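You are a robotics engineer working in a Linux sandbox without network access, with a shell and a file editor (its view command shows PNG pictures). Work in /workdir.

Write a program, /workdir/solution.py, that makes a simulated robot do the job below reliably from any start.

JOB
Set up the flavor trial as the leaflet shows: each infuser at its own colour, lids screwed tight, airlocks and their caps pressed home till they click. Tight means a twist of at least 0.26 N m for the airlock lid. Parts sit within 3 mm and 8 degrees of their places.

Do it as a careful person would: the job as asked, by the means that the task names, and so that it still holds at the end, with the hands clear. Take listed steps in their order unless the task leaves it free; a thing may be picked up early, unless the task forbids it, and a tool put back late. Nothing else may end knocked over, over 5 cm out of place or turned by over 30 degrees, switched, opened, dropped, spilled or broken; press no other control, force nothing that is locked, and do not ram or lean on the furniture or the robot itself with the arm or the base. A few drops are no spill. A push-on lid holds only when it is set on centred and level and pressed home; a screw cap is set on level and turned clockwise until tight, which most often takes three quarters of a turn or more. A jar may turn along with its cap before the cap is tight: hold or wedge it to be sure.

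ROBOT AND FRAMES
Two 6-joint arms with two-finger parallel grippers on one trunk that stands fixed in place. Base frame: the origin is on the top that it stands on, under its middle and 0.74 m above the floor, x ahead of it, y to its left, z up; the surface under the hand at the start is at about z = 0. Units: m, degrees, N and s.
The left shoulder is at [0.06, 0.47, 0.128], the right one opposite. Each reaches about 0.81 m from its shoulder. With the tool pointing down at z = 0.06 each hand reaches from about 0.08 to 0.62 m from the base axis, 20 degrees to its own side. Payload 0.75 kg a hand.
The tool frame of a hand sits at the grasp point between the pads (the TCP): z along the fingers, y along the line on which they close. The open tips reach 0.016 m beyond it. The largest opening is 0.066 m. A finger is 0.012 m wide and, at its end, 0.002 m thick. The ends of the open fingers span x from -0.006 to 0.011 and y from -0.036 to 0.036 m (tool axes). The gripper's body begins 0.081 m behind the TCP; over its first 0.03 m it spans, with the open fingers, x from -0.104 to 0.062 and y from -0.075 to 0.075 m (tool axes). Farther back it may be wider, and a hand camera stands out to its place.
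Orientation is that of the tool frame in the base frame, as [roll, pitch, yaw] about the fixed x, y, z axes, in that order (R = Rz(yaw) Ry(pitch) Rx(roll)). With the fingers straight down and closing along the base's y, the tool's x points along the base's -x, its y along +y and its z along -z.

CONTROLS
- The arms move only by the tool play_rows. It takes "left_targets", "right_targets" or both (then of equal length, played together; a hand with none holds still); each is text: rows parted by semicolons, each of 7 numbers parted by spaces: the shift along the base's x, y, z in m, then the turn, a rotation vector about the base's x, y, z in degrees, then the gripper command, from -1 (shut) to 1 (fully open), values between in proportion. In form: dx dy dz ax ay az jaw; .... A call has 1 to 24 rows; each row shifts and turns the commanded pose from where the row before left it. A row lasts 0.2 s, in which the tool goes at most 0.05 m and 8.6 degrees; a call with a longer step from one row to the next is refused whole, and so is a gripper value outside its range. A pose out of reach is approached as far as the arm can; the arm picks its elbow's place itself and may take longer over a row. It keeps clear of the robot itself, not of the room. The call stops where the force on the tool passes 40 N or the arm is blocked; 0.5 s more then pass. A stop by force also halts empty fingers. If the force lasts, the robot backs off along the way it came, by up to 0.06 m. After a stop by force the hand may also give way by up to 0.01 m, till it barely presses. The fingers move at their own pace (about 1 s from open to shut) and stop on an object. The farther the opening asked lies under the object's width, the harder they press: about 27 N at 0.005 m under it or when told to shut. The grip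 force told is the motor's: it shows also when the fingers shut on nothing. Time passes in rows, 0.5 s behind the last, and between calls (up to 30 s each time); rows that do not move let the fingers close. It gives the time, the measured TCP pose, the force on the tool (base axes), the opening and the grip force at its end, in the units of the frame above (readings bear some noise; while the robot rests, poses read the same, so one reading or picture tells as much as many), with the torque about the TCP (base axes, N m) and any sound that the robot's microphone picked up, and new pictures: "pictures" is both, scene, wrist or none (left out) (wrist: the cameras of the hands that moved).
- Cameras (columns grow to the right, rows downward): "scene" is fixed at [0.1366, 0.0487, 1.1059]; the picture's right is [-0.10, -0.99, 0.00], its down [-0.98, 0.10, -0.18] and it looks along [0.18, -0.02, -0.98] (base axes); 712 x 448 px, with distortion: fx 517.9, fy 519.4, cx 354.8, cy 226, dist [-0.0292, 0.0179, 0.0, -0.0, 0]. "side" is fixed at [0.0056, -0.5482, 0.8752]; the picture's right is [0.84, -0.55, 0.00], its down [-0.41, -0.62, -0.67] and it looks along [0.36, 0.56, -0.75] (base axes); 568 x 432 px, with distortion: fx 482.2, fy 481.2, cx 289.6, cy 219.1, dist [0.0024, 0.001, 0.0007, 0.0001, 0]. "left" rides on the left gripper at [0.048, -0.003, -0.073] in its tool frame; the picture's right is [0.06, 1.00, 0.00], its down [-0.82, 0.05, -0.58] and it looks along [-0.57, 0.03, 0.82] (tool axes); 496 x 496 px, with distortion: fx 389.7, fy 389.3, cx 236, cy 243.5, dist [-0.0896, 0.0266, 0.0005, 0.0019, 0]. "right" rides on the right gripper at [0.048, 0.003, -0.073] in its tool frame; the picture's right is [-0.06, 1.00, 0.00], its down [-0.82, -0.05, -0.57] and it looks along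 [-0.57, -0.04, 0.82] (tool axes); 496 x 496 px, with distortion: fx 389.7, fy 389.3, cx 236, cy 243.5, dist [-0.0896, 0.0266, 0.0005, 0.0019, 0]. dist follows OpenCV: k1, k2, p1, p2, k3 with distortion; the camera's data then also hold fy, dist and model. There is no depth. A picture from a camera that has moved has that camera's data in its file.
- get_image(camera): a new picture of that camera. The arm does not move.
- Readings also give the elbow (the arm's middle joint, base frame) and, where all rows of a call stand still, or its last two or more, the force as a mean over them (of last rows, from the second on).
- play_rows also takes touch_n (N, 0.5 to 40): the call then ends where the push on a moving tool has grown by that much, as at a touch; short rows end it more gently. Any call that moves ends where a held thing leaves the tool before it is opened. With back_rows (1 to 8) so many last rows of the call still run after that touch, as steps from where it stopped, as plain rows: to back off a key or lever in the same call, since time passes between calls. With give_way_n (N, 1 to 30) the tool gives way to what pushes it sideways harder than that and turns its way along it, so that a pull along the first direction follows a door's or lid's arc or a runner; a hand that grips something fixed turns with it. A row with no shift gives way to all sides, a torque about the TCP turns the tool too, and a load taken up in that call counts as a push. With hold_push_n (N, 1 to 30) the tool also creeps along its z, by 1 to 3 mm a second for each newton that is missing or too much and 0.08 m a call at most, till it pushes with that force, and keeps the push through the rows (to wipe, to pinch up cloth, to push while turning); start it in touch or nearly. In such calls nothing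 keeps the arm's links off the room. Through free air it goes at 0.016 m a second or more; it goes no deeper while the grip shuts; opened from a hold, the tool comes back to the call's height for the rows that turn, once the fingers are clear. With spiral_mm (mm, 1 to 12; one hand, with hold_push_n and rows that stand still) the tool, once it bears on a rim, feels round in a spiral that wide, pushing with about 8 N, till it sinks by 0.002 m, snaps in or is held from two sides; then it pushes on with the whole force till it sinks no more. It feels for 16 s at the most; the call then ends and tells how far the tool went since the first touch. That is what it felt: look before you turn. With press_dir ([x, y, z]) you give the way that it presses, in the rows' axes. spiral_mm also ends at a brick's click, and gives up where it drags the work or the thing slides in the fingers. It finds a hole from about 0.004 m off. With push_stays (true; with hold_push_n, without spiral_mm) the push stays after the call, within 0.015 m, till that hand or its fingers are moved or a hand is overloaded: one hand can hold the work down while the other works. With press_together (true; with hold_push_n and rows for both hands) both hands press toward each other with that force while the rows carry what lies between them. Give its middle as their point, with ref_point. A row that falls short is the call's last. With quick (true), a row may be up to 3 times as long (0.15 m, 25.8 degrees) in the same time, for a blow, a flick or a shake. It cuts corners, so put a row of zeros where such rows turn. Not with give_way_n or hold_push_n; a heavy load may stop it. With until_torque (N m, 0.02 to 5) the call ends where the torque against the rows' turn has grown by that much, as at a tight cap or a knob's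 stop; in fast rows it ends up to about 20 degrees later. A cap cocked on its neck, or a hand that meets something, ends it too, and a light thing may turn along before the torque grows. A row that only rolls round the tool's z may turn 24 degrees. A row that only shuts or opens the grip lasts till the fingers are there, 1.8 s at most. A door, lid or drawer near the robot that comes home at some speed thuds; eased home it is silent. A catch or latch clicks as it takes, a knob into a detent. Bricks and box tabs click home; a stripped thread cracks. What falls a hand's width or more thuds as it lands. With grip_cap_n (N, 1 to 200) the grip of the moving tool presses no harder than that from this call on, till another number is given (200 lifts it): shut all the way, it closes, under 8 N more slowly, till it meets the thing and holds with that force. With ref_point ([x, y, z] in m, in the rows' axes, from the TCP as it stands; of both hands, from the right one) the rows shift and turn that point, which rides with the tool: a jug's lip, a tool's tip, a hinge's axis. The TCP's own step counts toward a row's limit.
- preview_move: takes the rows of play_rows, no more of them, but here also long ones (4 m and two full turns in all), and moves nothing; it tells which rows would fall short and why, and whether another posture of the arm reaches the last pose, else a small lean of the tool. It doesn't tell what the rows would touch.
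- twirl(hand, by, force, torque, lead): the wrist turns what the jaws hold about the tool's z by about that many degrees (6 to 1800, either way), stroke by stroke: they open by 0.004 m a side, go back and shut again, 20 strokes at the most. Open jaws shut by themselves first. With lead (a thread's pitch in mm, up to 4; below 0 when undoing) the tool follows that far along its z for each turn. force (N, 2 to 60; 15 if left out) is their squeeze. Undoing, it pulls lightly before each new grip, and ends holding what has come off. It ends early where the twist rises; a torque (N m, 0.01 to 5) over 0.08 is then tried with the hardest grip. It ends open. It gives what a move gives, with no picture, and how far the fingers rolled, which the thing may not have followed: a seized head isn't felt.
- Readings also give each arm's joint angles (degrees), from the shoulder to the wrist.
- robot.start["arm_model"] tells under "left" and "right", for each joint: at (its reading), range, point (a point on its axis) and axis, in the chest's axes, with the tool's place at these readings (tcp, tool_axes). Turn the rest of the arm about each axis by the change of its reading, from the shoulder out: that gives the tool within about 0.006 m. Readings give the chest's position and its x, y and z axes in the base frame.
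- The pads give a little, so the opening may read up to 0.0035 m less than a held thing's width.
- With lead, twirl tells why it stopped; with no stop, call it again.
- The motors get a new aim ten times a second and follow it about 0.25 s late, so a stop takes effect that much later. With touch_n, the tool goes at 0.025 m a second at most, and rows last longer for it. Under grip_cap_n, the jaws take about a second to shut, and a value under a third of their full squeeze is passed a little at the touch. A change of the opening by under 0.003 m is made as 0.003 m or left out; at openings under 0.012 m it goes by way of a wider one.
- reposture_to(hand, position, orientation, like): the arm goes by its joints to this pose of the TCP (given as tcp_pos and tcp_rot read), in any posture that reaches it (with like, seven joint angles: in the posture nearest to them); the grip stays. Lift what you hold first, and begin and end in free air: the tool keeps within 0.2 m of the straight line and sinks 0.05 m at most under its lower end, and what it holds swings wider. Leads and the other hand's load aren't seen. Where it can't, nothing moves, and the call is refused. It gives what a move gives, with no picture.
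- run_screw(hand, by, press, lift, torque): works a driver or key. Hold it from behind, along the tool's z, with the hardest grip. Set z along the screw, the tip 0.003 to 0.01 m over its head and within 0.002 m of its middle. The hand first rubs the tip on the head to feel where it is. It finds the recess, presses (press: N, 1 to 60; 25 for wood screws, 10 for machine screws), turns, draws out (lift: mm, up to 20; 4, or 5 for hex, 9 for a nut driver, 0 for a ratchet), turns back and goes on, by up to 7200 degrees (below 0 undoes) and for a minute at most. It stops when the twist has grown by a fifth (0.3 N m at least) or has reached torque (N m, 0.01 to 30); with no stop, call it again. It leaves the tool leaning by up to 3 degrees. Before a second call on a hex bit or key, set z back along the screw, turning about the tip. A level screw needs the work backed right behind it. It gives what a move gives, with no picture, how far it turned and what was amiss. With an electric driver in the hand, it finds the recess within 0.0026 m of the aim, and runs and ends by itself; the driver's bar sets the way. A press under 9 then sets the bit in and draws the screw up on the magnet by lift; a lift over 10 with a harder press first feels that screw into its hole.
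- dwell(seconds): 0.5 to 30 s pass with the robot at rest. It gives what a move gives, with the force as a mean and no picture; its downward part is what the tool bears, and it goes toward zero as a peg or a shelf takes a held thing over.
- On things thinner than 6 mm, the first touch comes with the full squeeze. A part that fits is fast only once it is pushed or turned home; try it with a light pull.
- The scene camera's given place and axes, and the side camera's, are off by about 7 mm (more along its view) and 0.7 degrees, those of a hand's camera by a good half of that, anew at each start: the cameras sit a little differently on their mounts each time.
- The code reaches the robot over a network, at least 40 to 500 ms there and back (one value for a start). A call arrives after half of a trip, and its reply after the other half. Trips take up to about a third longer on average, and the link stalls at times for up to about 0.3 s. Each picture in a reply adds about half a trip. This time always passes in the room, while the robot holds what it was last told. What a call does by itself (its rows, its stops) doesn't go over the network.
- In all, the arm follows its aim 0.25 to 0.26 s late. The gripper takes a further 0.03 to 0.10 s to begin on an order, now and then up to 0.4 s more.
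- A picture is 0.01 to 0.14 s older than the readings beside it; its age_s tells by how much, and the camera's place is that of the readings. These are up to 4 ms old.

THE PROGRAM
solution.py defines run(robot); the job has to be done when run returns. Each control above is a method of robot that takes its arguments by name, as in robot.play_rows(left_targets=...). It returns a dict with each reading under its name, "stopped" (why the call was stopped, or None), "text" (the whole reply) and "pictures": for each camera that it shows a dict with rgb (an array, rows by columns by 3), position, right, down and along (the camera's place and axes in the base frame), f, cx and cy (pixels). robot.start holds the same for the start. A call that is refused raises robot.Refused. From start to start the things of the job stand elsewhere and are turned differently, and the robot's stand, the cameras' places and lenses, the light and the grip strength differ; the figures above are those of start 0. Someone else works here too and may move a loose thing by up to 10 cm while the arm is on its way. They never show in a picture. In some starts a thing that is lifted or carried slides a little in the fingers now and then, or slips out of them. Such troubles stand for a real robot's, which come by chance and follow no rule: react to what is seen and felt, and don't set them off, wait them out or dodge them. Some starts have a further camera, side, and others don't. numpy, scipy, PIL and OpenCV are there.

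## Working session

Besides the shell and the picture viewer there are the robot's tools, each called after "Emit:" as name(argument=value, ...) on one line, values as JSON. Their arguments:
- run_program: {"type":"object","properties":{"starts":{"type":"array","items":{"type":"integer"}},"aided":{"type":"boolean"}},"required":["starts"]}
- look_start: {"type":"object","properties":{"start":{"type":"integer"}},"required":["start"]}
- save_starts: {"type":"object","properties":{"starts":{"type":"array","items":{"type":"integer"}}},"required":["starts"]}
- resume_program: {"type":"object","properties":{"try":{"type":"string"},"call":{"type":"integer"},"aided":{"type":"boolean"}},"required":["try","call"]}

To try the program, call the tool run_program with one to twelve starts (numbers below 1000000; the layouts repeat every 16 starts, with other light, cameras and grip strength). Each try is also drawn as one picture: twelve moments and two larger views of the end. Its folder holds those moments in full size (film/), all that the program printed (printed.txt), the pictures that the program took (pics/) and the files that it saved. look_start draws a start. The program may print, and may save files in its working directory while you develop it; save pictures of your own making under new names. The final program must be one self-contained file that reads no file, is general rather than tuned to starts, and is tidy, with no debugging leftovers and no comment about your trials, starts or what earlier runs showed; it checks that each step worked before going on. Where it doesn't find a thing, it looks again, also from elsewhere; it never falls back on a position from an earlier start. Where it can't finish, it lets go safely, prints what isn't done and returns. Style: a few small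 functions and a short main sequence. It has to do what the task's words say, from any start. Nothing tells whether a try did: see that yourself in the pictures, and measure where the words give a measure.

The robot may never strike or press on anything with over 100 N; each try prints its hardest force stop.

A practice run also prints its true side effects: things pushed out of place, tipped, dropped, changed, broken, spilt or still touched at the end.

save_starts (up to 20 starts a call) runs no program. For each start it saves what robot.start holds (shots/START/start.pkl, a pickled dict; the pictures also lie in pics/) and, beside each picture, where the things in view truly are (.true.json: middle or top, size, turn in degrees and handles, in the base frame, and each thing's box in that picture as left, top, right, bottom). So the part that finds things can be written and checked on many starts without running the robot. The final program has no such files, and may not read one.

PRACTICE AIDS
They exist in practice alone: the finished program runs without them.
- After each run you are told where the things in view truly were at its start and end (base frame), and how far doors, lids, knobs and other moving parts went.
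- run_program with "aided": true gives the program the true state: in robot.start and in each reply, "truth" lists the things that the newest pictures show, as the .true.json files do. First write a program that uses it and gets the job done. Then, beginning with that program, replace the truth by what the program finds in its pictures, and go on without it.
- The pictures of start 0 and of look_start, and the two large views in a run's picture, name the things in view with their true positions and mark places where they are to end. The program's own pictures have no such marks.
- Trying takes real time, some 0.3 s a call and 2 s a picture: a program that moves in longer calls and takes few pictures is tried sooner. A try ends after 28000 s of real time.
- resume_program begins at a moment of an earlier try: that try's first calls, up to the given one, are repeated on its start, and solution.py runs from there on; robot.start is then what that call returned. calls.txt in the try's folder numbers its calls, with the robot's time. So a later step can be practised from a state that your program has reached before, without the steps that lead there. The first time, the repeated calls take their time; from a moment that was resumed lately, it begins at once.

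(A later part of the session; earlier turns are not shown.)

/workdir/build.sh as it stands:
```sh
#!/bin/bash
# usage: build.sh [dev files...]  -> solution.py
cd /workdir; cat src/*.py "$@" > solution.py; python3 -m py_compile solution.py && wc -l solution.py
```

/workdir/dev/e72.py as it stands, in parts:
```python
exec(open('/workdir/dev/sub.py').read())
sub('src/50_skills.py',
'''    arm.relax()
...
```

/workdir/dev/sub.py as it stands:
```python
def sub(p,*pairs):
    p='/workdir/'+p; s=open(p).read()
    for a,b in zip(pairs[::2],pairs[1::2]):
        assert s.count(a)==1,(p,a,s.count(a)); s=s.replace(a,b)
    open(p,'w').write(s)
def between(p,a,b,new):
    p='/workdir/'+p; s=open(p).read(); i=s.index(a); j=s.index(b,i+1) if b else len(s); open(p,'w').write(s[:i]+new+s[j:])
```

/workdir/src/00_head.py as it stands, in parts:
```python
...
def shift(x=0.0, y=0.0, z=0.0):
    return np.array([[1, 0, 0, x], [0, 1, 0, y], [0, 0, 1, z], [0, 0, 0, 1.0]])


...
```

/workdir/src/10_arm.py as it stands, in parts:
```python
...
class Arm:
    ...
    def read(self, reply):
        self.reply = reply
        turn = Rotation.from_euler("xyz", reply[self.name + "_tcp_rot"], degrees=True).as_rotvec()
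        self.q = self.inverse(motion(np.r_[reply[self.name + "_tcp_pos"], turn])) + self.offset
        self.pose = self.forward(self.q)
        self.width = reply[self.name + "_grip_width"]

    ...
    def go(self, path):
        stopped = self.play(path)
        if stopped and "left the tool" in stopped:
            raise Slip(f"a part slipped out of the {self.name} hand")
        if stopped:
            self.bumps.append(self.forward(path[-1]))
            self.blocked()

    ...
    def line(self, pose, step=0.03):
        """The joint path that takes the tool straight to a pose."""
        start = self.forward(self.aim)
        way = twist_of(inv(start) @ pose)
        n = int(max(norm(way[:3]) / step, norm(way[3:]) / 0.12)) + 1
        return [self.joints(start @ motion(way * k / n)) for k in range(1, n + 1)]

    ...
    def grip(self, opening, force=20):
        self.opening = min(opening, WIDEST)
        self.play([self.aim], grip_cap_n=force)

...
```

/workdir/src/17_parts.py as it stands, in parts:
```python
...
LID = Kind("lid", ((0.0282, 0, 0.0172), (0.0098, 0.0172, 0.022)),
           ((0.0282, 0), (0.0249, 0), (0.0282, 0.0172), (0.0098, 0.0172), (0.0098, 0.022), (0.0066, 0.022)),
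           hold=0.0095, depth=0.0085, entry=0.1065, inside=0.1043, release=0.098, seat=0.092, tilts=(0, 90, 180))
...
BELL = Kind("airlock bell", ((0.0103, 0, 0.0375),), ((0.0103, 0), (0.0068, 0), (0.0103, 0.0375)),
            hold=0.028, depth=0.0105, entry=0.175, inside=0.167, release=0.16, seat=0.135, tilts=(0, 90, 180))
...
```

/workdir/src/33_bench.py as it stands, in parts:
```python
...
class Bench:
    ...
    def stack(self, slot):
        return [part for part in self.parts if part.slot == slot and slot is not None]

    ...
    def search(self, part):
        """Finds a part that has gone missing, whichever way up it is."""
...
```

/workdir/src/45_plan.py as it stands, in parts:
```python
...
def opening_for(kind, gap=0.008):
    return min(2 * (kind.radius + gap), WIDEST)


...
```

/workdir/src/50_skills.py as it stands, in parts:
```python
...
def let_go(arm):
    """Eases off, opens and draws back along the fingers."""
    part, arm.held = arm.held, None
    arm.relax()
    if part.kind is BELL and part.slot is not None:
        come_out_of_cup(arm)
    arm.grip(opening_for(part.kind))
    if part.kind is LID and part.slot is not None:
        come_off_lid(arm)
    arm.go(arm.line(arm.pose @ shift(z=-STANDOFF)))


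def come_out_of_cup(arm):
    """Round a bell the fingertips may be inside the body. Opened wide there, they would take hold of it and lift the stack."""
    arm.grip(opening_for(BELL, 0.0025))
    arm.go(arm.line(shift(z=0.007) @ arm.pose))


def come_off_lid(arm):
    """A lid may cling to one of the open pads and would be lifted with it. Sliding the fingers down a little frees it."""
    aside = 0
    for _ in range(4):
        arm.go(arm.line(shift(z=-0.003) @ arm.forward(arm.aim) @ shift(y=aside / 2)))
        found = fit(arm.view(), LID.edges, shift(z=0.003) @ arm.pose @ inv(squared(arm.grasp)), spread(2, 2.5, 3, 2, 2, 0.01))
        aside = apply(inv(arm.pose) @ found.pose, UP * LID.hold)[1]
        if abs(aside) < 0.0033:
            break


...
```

View /workdir/v/a.png

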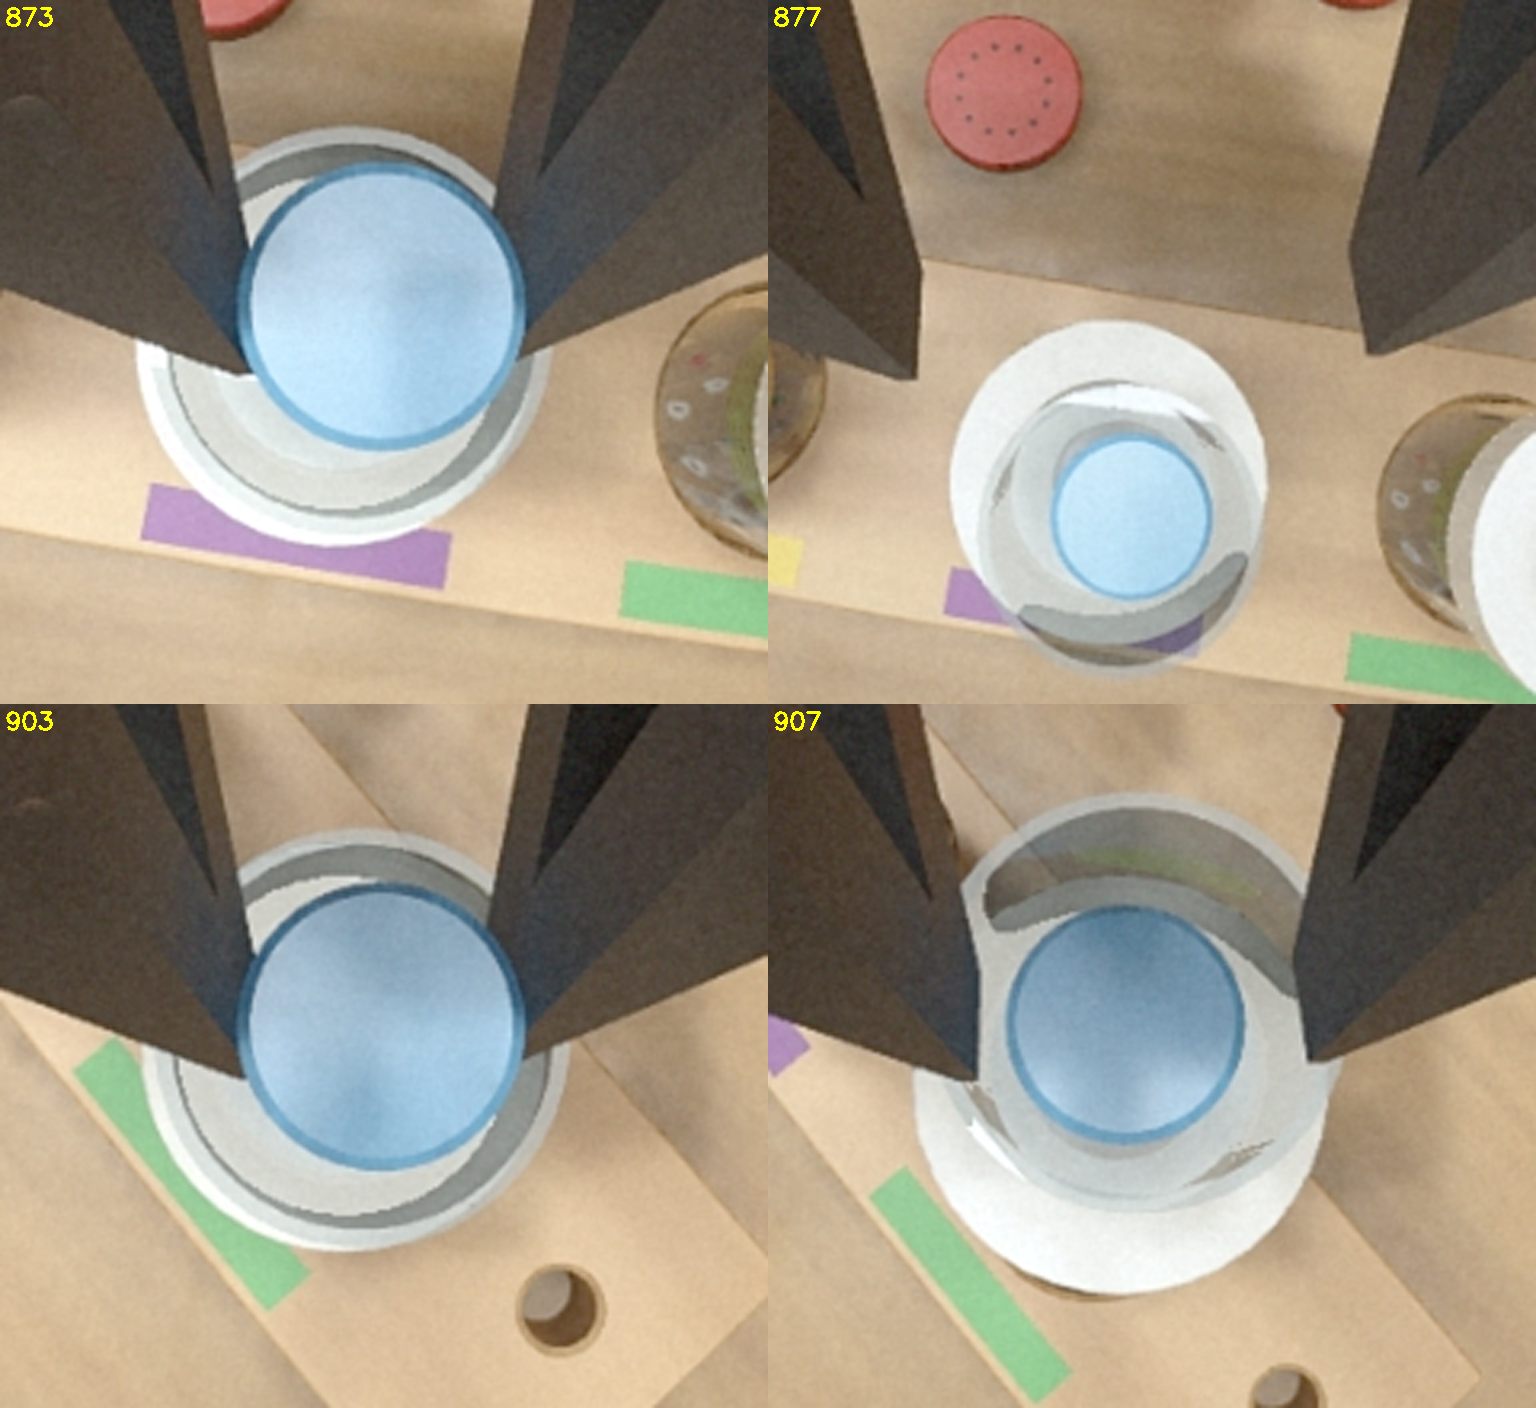

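```bash
cd /workdir && cp old/src_062/50_skills.py src/50_skills.py && cat > dev/e73.py <<'EOF'
exec(open('/workdir/dev/sub.py').read())
sub('src/50_skills.py',
'''    arm.grip(opening_for(part.kind))
    if part.kind is LID and part.slot is not None:
        come_off_lid(arm)
''','''    arm.grip(opening_for(part.kind))
    if part.kind is BELL and part.slot is not None:
        come_out_of_cup(arm)
    if part.kind is LID and part.slot is not None:
        come_off_lid(arm)
''',
'''def come_off_lid(arm):
''','''def come_out_of_cup(arm):
    """Fingers that cannot open round a bell have their tips inside the body and would lift the stack. They ease off and rise first."""
    for _ in range(3):
        if arm.width < opening_for(BELL) - 0.0015:
            arm.grip(arm.width - 0.0035)
            arm.go(arm.line(shift(z=0.008) @ arm.pose))
            arm.grip(opening_for(BELL))


def come_off_lid(arm):
''')
EOF
python3 dev/e73.py; diff old/src_062/50_skills.py src/50_skills.py; grep -n "stop_at" dev/log.py
cat > dev/deep_new.py <<'EOF'
object.__setattr__(BELL, 'release', 0.152)
EOF
python3 - <<'EOF'
import glob,re,collections
W=collections.Counter()
for f in glob.glob('/workdir/runs/06[0-2]_*/calls.log'):
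    for l in open(f):
        if 'grip<let_go' in l: W[round(float(re.search(r' w (\S+)',l)[1]))]+=1
print(sorted(W.items()))
EOF
```

```text
174a175,176
>     if part.kind is BELL and part.slot is not None:
>         come_out_of_cup(arm)
177a180,188
> 
> 
> def come_out_of_cup(arm):
>     """Fingers that cannot open round a bell have their tips inside the body and would lift the stack. They ease off and rise first."""
>     for _ in range(3):
>         if arm.width < opening_for(BELL) - 0.0015:
>             arm.grip(arm.width - 0.0035)
>             arm.go(arm.line(shift(z=0.008) @ arm.pose))
>             arm.grip(opening_for(BELL))
107:            if a[0].name == _CFG.get('stop_at'): raise KeyboardInterrupt
[(30, 36), (36, 40), (37, 71), (50, 9), (51, 122), (52, 6), (57, 1), (58, 107), (59, 1), (63, 18), (64, 90), (65, 8), (66, 558)]
```

```bash
cd /workdir && echo '{"mishaps":2,"stop_at":"airlock cap","resume":["062_start275",709]}' > dev/cfg.json && ./build.sh dev/deep_new.py dev/log.py
```

```text
1665 solution.py
```

Emit:
resume_program(try="062_start275", call=709, aided=true)

```text
start 275: the program ran to its end; ended at 1145 s after 70 calls; force stops 0; side effects: none; picture: runs/065_start275/film.png
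truly, at the start (base frame, m): jar holder middle [0.277, 0.012, 0.017], turned 89.0 degrees; trial jar middle [0.188, 0.253, 0.048], turned -95.0 degrees; ginger infuser middle [0.391, 0.359, 0.024], turned -97.0 degrees; airlock bell middle [0.202, -0.12, 0.019], turned -112.0 degrees; trial jar middle [0.567, 0.199, 0.048], turned 136.0 degrees; berry infuser middle [0.201, 0.359, 0.024], turned 80.0 degrees; airlock bell middle [0.384, -0.335, 0.019], turned -156.0 degrees; trial jar middle [0.386, 0.192, 0.048], turned 57.0 degrees; mint infuser middle [0.292, 0.265, 0.024], turned -116.0 degrees; airlock bell middle [0.503, -0.072, 0.019], turned -129.0 degrees; stick thermometer middle [0.388, -0.082, 0.067], turned -101.0 degrees; airlock lid middle [0.178, -0.302, 0.011], turned 70.0 degrees; airlock body middle [0.476, 0.243, 0.018], turned -176.0 degrees; airlock cap middle [0.124, 0.043, 0.006], turned -60.0 degrees; airlock lid middle [0.285, -0.235, 0.011], turned -41.0 degrees; airlock body middle [0.137, 0.146, 0.018], turned 102.0 degrees
truly, at the end (base frame, m): jar holder middle [0.276, 0.015, 0.017], turned 88.0 degrees; trial jar middle [0.275, 0.087, 0.056], turned 151.0 degrees; airlock bell middle [0.27, -0.008, 0.154], turned -111.0 degrees; trial jar middle [0.271, -0.009, 0.056], turned 22.0 degrees; airlock bell middle [0.267, -0.103, 0.154], turned -156.0 degrees; trial jar middle [0.268, -0.103, 0.056], turned -63.0 degrees; airlock bell middle [0.273, 0.088, 0.154], turned -90.0 degrees; stick thermometer middle [0.388, -0.082, 0.067], turned -101.0 degrees; airlock lid middle [0.268, -0.103, 0.103], turned 155.0 degrees; airlock body middle [0.275, 0.087, 0.136], turned -140.0 degrees; airlock cap middle [0.124, 0.043, 0.006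], turned -60.0 degrees; airlock lid middle [0.271, -0.009, 0.103], turned 178.0 degrees; airlock body middle [0.271, -0.009, 0.136], turned 177.0 degrees; airlock cap middle [0.184, -0.048, 0.006], turned -160.0 degrees; airlock lid middle [0.275, 0.087, 0.103], turned -180.0 degrees; airlock body middle [0.268, -0.103, 0.136], turned -60.0 degrees
```

```bash
cd /workdir; d=$(ls -d runs/065_*); grep -E "lower ->|MISHAP|pick_up ->" $d/dev.txt | head -14 | cut -c1-260; grep -B2 -E "let_go|come_out" $d/calls.log | cut -c1-200
```

```text
[718] pick_up -> airlock bell right slot 1 tilt -24 head 180 open 37 cost 1.3 turn True at [ 200.4 -122.    20. ] F [-0.8  3.7  5.9] Mz -0.13 w 19.5 g 17 grasp off [4.5 0.  9. ]
[733] lower -> None s(0.2,-0.5,-5.2) s(-0.5,-0.1,1.0) 176(-0.7,-0.2,0.2|3) 173(-0.5,0.0,1.4|3) 169(-0.7,-0.0,0.7|3) 166(-0.9,-0.3,0.4|2) 162(-0.8,0.2,2.0|2) 159(-0.8,-0.2,1.7|3) 155(-0.8,0.1,2.6|2) 152(-0.8,0.7,3.5|2) 148(0.2,0.4,6.0|2)
[757] pick_up -> airlock bell right slot 2 tilt 24 head 40 open 37 cost 4.0 turn True at [501.3 -77.4  20. ] F [-4.1 -2.9  1.7] Mz -0.04 w 20.1 g 17 grasp off [ 5.3  0.  10. ]
[774] lower -> None s(0.6,-0.8,0.5) s(0.7,0.4,1.6) s(-0.1,0.3,4.1) 176(-0.8,-0.1,1.6|6) 173(-0.8,-0.1,1.5|5) 169(-0.7,0.3,2.0|5) 166(-0.9,-0.0,1.9|6) 162(-0.9,0.2,2.1|5) 159(-0.9,0.4,1.4|4) 155(-0.9,0.4,2.8|1) 152(-1.1,0.6,1.8|5) 148(-1.0,0.8,1.9|5)
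732 r lower<feel_in [258.6  -6.7 190.4] F [ 3.  10.7  1.5] w 19.5 bel[270, -8, 175]/1/-111 bod[271, -9, 136]/0/177 lid[271, -9, 103]/0/178
733 r lower<feel_in [259.6  -7.1 189.4] F [1.7 3.9 1.8] w 19.5 bel[271, -8, 174]/1/-111 bod[271, -9, 136]/0/177 lid[271, -9, 103]/0/178
735 r relax<let_go [259.4  -7.7 191.4] F [ 0.5 -3.7 -2.7] w 19.5 bel[271, -9, 176]/1/-111 bod[271, -9, 136]/0/177 lid[271, -9, 103]/0/178
736 r grip<let_go [259.6  -6.3 191.8] F [2.7 4.7 1.2] w 36.6 bel[270, -8, 154]/0/-111 bod[271, -9, 136]/0/177 lid[271, -9, 103]/0/178
737 r let_go<put_in [235.5  -5.6 244.6] F [ 1.1  0.8 -3.8] w 36.6 bel[270, -8, 154]/0/-111 bod[271, -9, 136]/0/177 lid[271, -9, 103]/0/178
--
773 r lower<feel_in [270.7  87.9 195.3] F [ 7.2 17.6  4.8] w 20.1 bel[273, 87, 172]/2/-89 bod[275, 87, 136]/0/-140 lid[275, 87, 103]/0/-180
774 r lower<feel_in [270.8  88.1 191.9] F [ 8.6 17.4  4.6] w 20.1 bel[273, 87, 169]/2/-89 bod[275, 87, 136]/0/-140 lid[275, 87, 103]/0/-180
776 r relax<let_go [270.4  88.1 196.5] F [-0.5 -3.5 -5.2] w 20.1 bel[273, 87, 174]/1/-89 bod[275, 87, 136]/0/-140 lid[275, 87, 103]/0/-180
777 r grip<let_go [270.1  88.7 197. ] F [3.8 7.9 0.7] w 37.2 bel[273, 88, 154]/0/-90 bod[275, 87, 136]/0/-140 lid[275, 87, 103]/0/-180
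778 r let_go<put_in [263.3  69.1 250.7] F [-0.5  1.3 -3.1] w 37.2 bel[273, 88, 154]/0/-90 bod[275, 87, 136]/0/-140 lid[275, 87, 103]/0/-180
```

```bash
cd /workdir && cat > dev/deep_new.py <<'EOF'
object.__setattr__(BELL, 'release', 0.148)
STANDING_TILTS = {0: 0, -12: 0.2, 12: 0.4, -24: 30, 24: 30}
EOF
./build.sh dev/deep_new.py dev/log.py
```

```text
1666 solution.py
```

Emit:
resume_program(try="062_start275", call=709, aided=true)

```text
start 275: the program ran to its end; ended at 1198 s after 99 calls; force stops 0; side effects: none; picture: runs/066_start275/film.png
truly, at the start (base frame, m): jar holder middle [0.277, 0.012, 0.017], turned 89.0 degrees; trial jar middle [0.188, 0.253, 0.048], turned -95.0 degrees; ginger infuser middle [0.391, 0.359, 0.024], turned -97.0 degrees; airlock bell middle [0.202, -0.12, 0.019], turned -112.0 degrees; trial jar middle [0.567, 0.199, 0.048], turned 136.0 degrees; berry infuser middle [0.201, 0.359, 0.024], turned 80.0 degrees; airlock bell middle [0.384, -0.335, 0.019], turned -156.0 degrees; trial jar middle [0.386, 0.192, 0.048], turned 57.0 degrees; mint infuser middle [0.292, 0.265, 0.024], turned -116.0 degrees; airlock bell middle [0.503, -0.072, 0.019], turned -129.0 degrees; stick thermometer middle [0.388, -0.082, 0.067], turned -101.0 degrees; airlock lid middle [0.178, -0.302, 0.011], turned 70.0 degrees; airlock body middle [0.476, 0.243, 0.018], turned -176.0 degrees; airlock cap middle [0.124, 0.043, 0.006], turned -60.0 degrees; airlock lid middle [0.285, -0.235, 0.011], turned -41.0 degrees; airlock body middle [0.137, 0.146, 0.018], turned 102.0 degrees
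truly, at the end (base frame, m): jar holder middle [0.276, 0.015, 0.017], turned 88.0 degrees; trial jar middle [0.274, 0.087, 0.056], turned 152.0 degrees; airlock bell middle [0.272, -0.007, 0.154], turned -62.0 degrees; trial jar middle [0.271, -0.008, 0.056], turned 23.0 degrees; airlock bell middle [0.267, -0.103, 0.154], turned -156.0 degrees; trial jar middle [0.268, -0.103, 0.056], turned -63.0 degrees; airlock bell middle [0.273, 0.088, 0.154], turned -130.0 degrees; stick thermometer middle [0.388, -0.082, 0.067], turned -101.0 degrees; airlock lid middle [0.268, -0.103, 0.103], turned 155.0 degrees; airlock body middle [0.274, 0.087, 0.136], turned -139.0 degrees; airlock cap middle [0.124, 0.043, 0.006], turned -60.0 degrees; airlock lid middle [0.271, -0.008, 0.103], turned -178.0 degrees; airlock body middle [0.271, -0.008, 0.136], turned -180.0 degrees; airlock cap middle [0.184, -0.048, 0.006], turned -160.0 degrees; airlock lid middle [0.274, 0.087, 0.103], turned -178.0 degrees; airlock body middle [0.268, -0.103, 0.136], turned -60.0 degrees
```

```bash
cd /workdir; d=$(ls -d runs/066_*); grep -E "MISHAP|pick_up ->" $d/dev.txt | head -14 | cut -c1-200; grep -B1 -E "let_go|come_out" $d/calls.log | cut -c1-200
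```

```text
[722] pick_up -> airlock bell right slot 2 tilt -12 head -150 open 37 cost 10.5 turn False at [502.4 -75.4  20.9] F [1.9 1.5 1.6] Mz 0.05 w 20.1 g 17 grasp off [ 3.3  0.  11.9]
[746] pick_up -> airlock bell left slot 2 tilt 12 head -90 open 37 cost 0.6 turn True at [101.7 -99.5  18.8] F [ 0.7 -2.3  4. ] Mz -0.09 w 19.5 g 19 grasp off [ 2.6  0.  11.1]
[783] pick_up -> airlock bell right slot 1 tilt -12 head 140 open 37 cost 8.4 turn True at [ 201.4 -121.6   20. ] F [-0.9 -1.5  3.1] Mz 0.06 w 19.5 g 17 grasp off [1.7 0.  7.9]
729 r set_down<carry [  92.6 -101.6   39.4] F [0.6 0.8 8.9] w 20.1 bel[101, -99, 19]/0/-129
730 r relax<let_go [  92.7 -101.1   39.4] F [0.  5.9 2.4] w 20.1 bel[101, -98, 19]/0/-129
731 r grip<let_go [  92.3 -101.2   39.3] F [-0.2  3.4  0. ] w 36.3 bel[101, -98, 19]/0/-129
732 r let_go<set_down [  82.3 -107.9   94.2] F [ 0.4 -0.2 -4.6] w 36.3 bel[101, -98, 19]/0/-129
--
761 l lower<feel_in [273.   87.5 187.1] F [ 1.8 -0.8  3.9] w 19.5 bel[272, 87, 166]/1/-129 bod[273, 88, 137]/1/-140 lid[274, 87, 103]/1/-180
763 l relax<let_go [273.3  87.2 186.7] F [ 1.2 -2.2  4.3] w 19.5 bel[272, 87, 165]/1/-129 bod[273, 87, 137]/1/-141 lid[274, 87, 103]/1/-180
764 l grip<let_go [273.2  86.9 187.1] F [-0.5  1.8  1.6] w 20.8 bel[272, 87, 165]/0/-129 bod[273, 87, 136]/1/-142 lid[273, 87, 103]/1/179
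765 l grip<come_out_of_cup [272.7  87.3 186.4] F [-1.4  1.2  2.8] w 19.8 bel[272, 87, 164]/0/-129 bod[273, 88, 137]/1/-142 lid[273, 87, 103]/1/179
766 l come_out_of_cup<let_go [271.8  87.6 190.3] F [-2.8  4.3 -3.1] w 19.8 bel[271, 88, 168]/0/-129 bod[273, 87, 137]/1/-142 lid[273, 87, 103]/1/179
767 l grip<come_out_of_cup [271.3  87.3 193.3] F [ 0.3 -0.2  1.9] w 36.9 bel[276, 87, 154]/1/-129 bod[276, 87, 137]/1/-139 lid[276, 87, 103]/1/-178
768 l let_go<put_in [270.7  97.  245.6] F [-0.6 -1.6 -4.5] w 36.9 bel[273, 88, 154]/0/-130 bod[274, 87, 136]/0/-139 lid[274, 87, 103]/0/-178
--
800 r lower<feel_in [261.5  -8.3 184.9] F [ 4.8 12.5  4.9] w 19.5 bel[269, -9, 167]/1/-62 bod[271, -9, 136]/0/177 lid[271, -9, 103]/0/178
802 r relax<let_go [261.5  -8.1 184.9] F [4.4 9.2 1.8] w 19.5 bel[269, -9, 167]/1/-62 bod[271, -9, 136]/0/177 lid[271, -9, 103]/0/178
803 r grip<let_go [261.1  -8.7 188.5] F [1.6 4.3 2.2] w 27.9 bel[268, -9, 154]/1/-62 bod[270, -9, 137]/1/178 lid[270, -8, 103]/1/179
804 r grip<come_out_of_cup [260.6  -8.3 189.2] F [3.9 9.8 5.5] w 24.8 bel[267, -8, 154]/1/-58 bod[268, -8, 137]/1/-179 lid[269, -8, 104]/1/-177
805 r come_out_of_cup<let_go [259.2  -9.8 199.2] F [-0.6 -1.6 -5.6] w 24.8 bel[266, -9, 164]/2/-58 bod[267, -9, 147]/2/-179 lid[268, -9, 113]/2/-178
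806 r grip<come_out_of_cup [259.9  -7.8 202.2] F [3.8 9.5 1.6] w 36.9 bel[272, -7, 154]/1/-62 bod[271, -8, 136]/0/-180 lid[271, -8, 103]/0/-178
807 r let_go<put_in [246.4 -11.4 254.9] F [-1.4 -7.9 -5.5] w 36.9 bel[272, -7, 154]/0/-62 bod[271, -8, 136]/0/-180 lid[271, -8, 103]/0/-178
```

```bash
cd /workdir && cat > dev/e74.py <<'EOF'
exec(open('/workdir/dev/sub.py').read())
sub('src/50_skills.py',
'''would lift the stack. They ease off and rise first."""''','''would lift the stack. They close and rise first."""''',
'''            arm.grip(arm.width - 0.0035)
''','''            arm.grip(opening_for(BELL, -0.001))
''')
EOF
python3 dev/e74.py; ./build.sh dev/deep_new.py dev/log.py
```

```text
1666 solution.py
```

Emit:
resume_program(try="062_start275", call=709, aided=true)

```text
start 275: the program ran to its end; ended at 1202 s after 102 calls; force stops 0; side effects: none; picture: runs/067_start275/film.png
truly, at the start (base frame, m): jar holder middle [0.277, 0.012, 0.017], turned 89.0 degrees; trial jar middle [0.188, 0.253, 0.048], turned -95.0 degrees; ginger infuser middle [0.391, 0.359, 0.024], turned -97.0 degrees; airlock bell middle [0.202, -0.12, 0.019], turned -112.0 degrees; trial jar middle [0.567, 0.199, 0.048], turned 136.0 degrees; berry infuser middle [0.201, 0.359, 0.024], turned 80.0 degrees; airlock bell middle [0.384, -0.335, 0.019], turned -156.0 degrees; trial jar middle [0.386, 0.192, 0.048], turned 57.0 degrees; mint infuser middle [0.292, 0.265, 0.024], turned -116.0 degrees; airlock bell middle [0.503, -0.072, 0.019], turned -129.0 degrees; stick thermometer middle [0.388, -0.082, 0.067], turned -101.0 degrees; airlock lid middle [0.178, -0.302, 0.011], turned 70.0 degrees; airlock body middle [0.476, 0.243, 0.018], turned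 -176.0 degrees; airlock cap middle [0.124, 0.043, 0.006], turned -60.0 degrees; airlock lid middle [0.285, -0.235, 0.011], turned -41.0 degrees; airlock body middle [0.137, 0.146, 0.018], turned 102.0 degrees
truly, at the end (base frame, m): jar holder middle [0.276, 0.015, 0.017], turned 88.0 degrees; trial jar middle [0.274, 0.087, 0.056], turned 148.0 degrees; airlock bell middle [0.271, -0.008, 0.154], turned -62.0 degrees; trial jar middle [0.271, -0.008, 0.056], turned 26.0 degrees; airlock bell middle [0.267, -0.103, 0.154], turned -156.0 degrees; trial jar middle [0.268, -0.103, 0.056], turned -63.0 degrees; airlock bell middle [0.275, 0.086, 0.154], turned -130.0 degrees; stick thermometer middle [0.388, -0.082, 0.067], turned -101.0 degrees; airlock lid middle [0.268, -0.103, 0.103], turned 155.0 degrees; airlock body middle [0.274, 0.087, 0.136], turned -143.0 degrees; airlock cap middle [0.124, 0.043, 0.006], turned -60.0 degrees; airlock lid middle [0.271, -0.008, 0.103], turned -178.0 degrees; airlock body middle [0.271, -0.008, 0.136], turned -179.0 degrees; airlock cap middle [0.184, -0.048, 0.006], turned -160.0 degrees; airlock lid middle [0.274, 0.087, 0.103], turned 178.0 degrees; airlock body middle [0.268, -0.103, 0.136], turned -60.0 degrees
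```

```bash
cd /workdir; d=$(ls -d runs/067_*); grep -E "MISHAP" $d/dev.txt | head -14 | cut -c1-200; grep -E "let_go|come_out" $d/calls.log | cut -c1-200
```

```text
729 r relax<let_go [ 91.6 -99.7  36.9] F [ 0.9 -3.8  4.2] w 20.1 bel[100, -97, 19]/0/-129
730 r grip<let_go [ 91.3 -99.7  36. ] F [ 0.4 -1.8  2.1] w 37.2 bel[101, -97, 19]/0/-129
731 r let_go<set_down [  80.2 -104.1   89.7] F [ 0.1 -0.6 -4.3] w 37.2 bel[101, -97, 19]/0/-129
765 l relax<let_go [274.2  85.7 185.8] F [ 3.1 -4.5  2.4] w 19.5 bel[273, 85, 168]/1/-129 bod[274, 87, 136]/0/-141 lid[274, 87, 103]/0/-180
766 l grip<let_go [274.4  85.2 186.3] F [-2.3  2.2 -0.7] w 20.5 bel[274, 85, 165]/0/-125 bod[274, 87, 136]/0/-141 lid[274, 87, 103]/0/180
767 l grip<come_out_of_cup [275.   84.7 186.5] F [ 3.5 -3.3  2.5] w 20.1 bel[274, 84, 165]/0/-125 bod[274, 86, 136]/0/-141 lid[274, 86, 103]/0/180
768 l come_out_of_cup<let_go [274.9  85.3 191.6] F [ 0.   1.5 -4.3] w 20.1 bel[274, 85, 170]/0/-125 bod[274, 86, 136]/0/-141 lid[274, 86, 103]/0/180
769 l grip<come_out_of_cup [275.1  85.1 193. ] F [-1.2  3.1 -1.2] w 36.9 bel[272, 86, 154]/2/-122 bod[271, 88, 137]/2/-143 lid[272, 87, 104]/2/178
770 l let_go<put_in [272.3  94.6 244.5] F [-0.1 -0.9 -3.4] w 36.9 bel[275, 86, 154]/0/-130 bod[274, 87, 136]/0/-143 lid[274, 87, 103]/0/178
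805 r relax<let_go [259.1  -7.9 186.2] F [-0.8 -3.9 -3.7] w 19.2 bel[268, -9, 168]/1/-62 bod[270, -9, 136]/0/177 lid[271, -9, 103]/0/178
806 r grip<let_go [258.9  -7.  188. ] F [ 2.1  2.3 -0.3] w 24.8 bel[267, -7, 154]/1/-61 bod[269, -8, 137]/1/-179 lid[269, -8, 103]/1/-178
807 r grip<come_out_of_cup [259.2  -6.4 188.4] F [2.1 5.  1. ] w 18.0 bel[271, -8, 154]/1/-62 bod[271, -8, 136]/0/-179 lid[271, -8, 103]/0/-178
808 r come_out_of_cup<let_go [259.   -6.3 198.4] F [-0.1 -2.2 -3.9] w 18.0 bel[271, -8, 154]/0/-62 bod[271, -8, 136]/0/-179 lid[271, -8, 103]/0/-178
809 r grip<come_out_of_cup [258.7  -5.8 199.3] F [-0.8 -2.8 -4.2] w 36.9 bel[271, -8, 154]/0/-62 bod[271, -8, 136]/0/-179 lid[271, -8, 103]/0/-178
810 r let_go<put_in [244.2  -8.5 257.9] F [ -2.7 -12.3  -5.8] w 36.9 bel[271, -8, 154]/0/-62 bod[271, -8, 136]/0/-179 lid[271, -8, 103]/0/-178
```

```bash
cd /workdir && echo '{"mishaps":14}' > dev/cfg.json && ./build.sh && cp solution.py old/solution_068.py && cp -r src old/src_068 && diff old/solution_063.py solution.py; grep -c -i -E "truth|pickle|open\(|__setattr__" solution.py
```

```text
1522 solution.py
1283a1284,1285
>     if part.kind is BELL and part.slot is not None:
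>         come_out_of_cup(arm)
1286a1289,1297
> 
> 
> def come_out_of_cup(arm):
>     """Fingers that cannot open round a bell have their tips inside the body and would lift the stack. They close and rise first."""
>     for _ in range(3):
>         if arm.width < opening_for(BELL) - 0.0015:
>             arm.grip(opening_for(BELL, -0.001))
>             arm.go(arm.line(shift(z=0.008) @ arm.pose))
>             arm.grip(opening_for(BELL))
0
```

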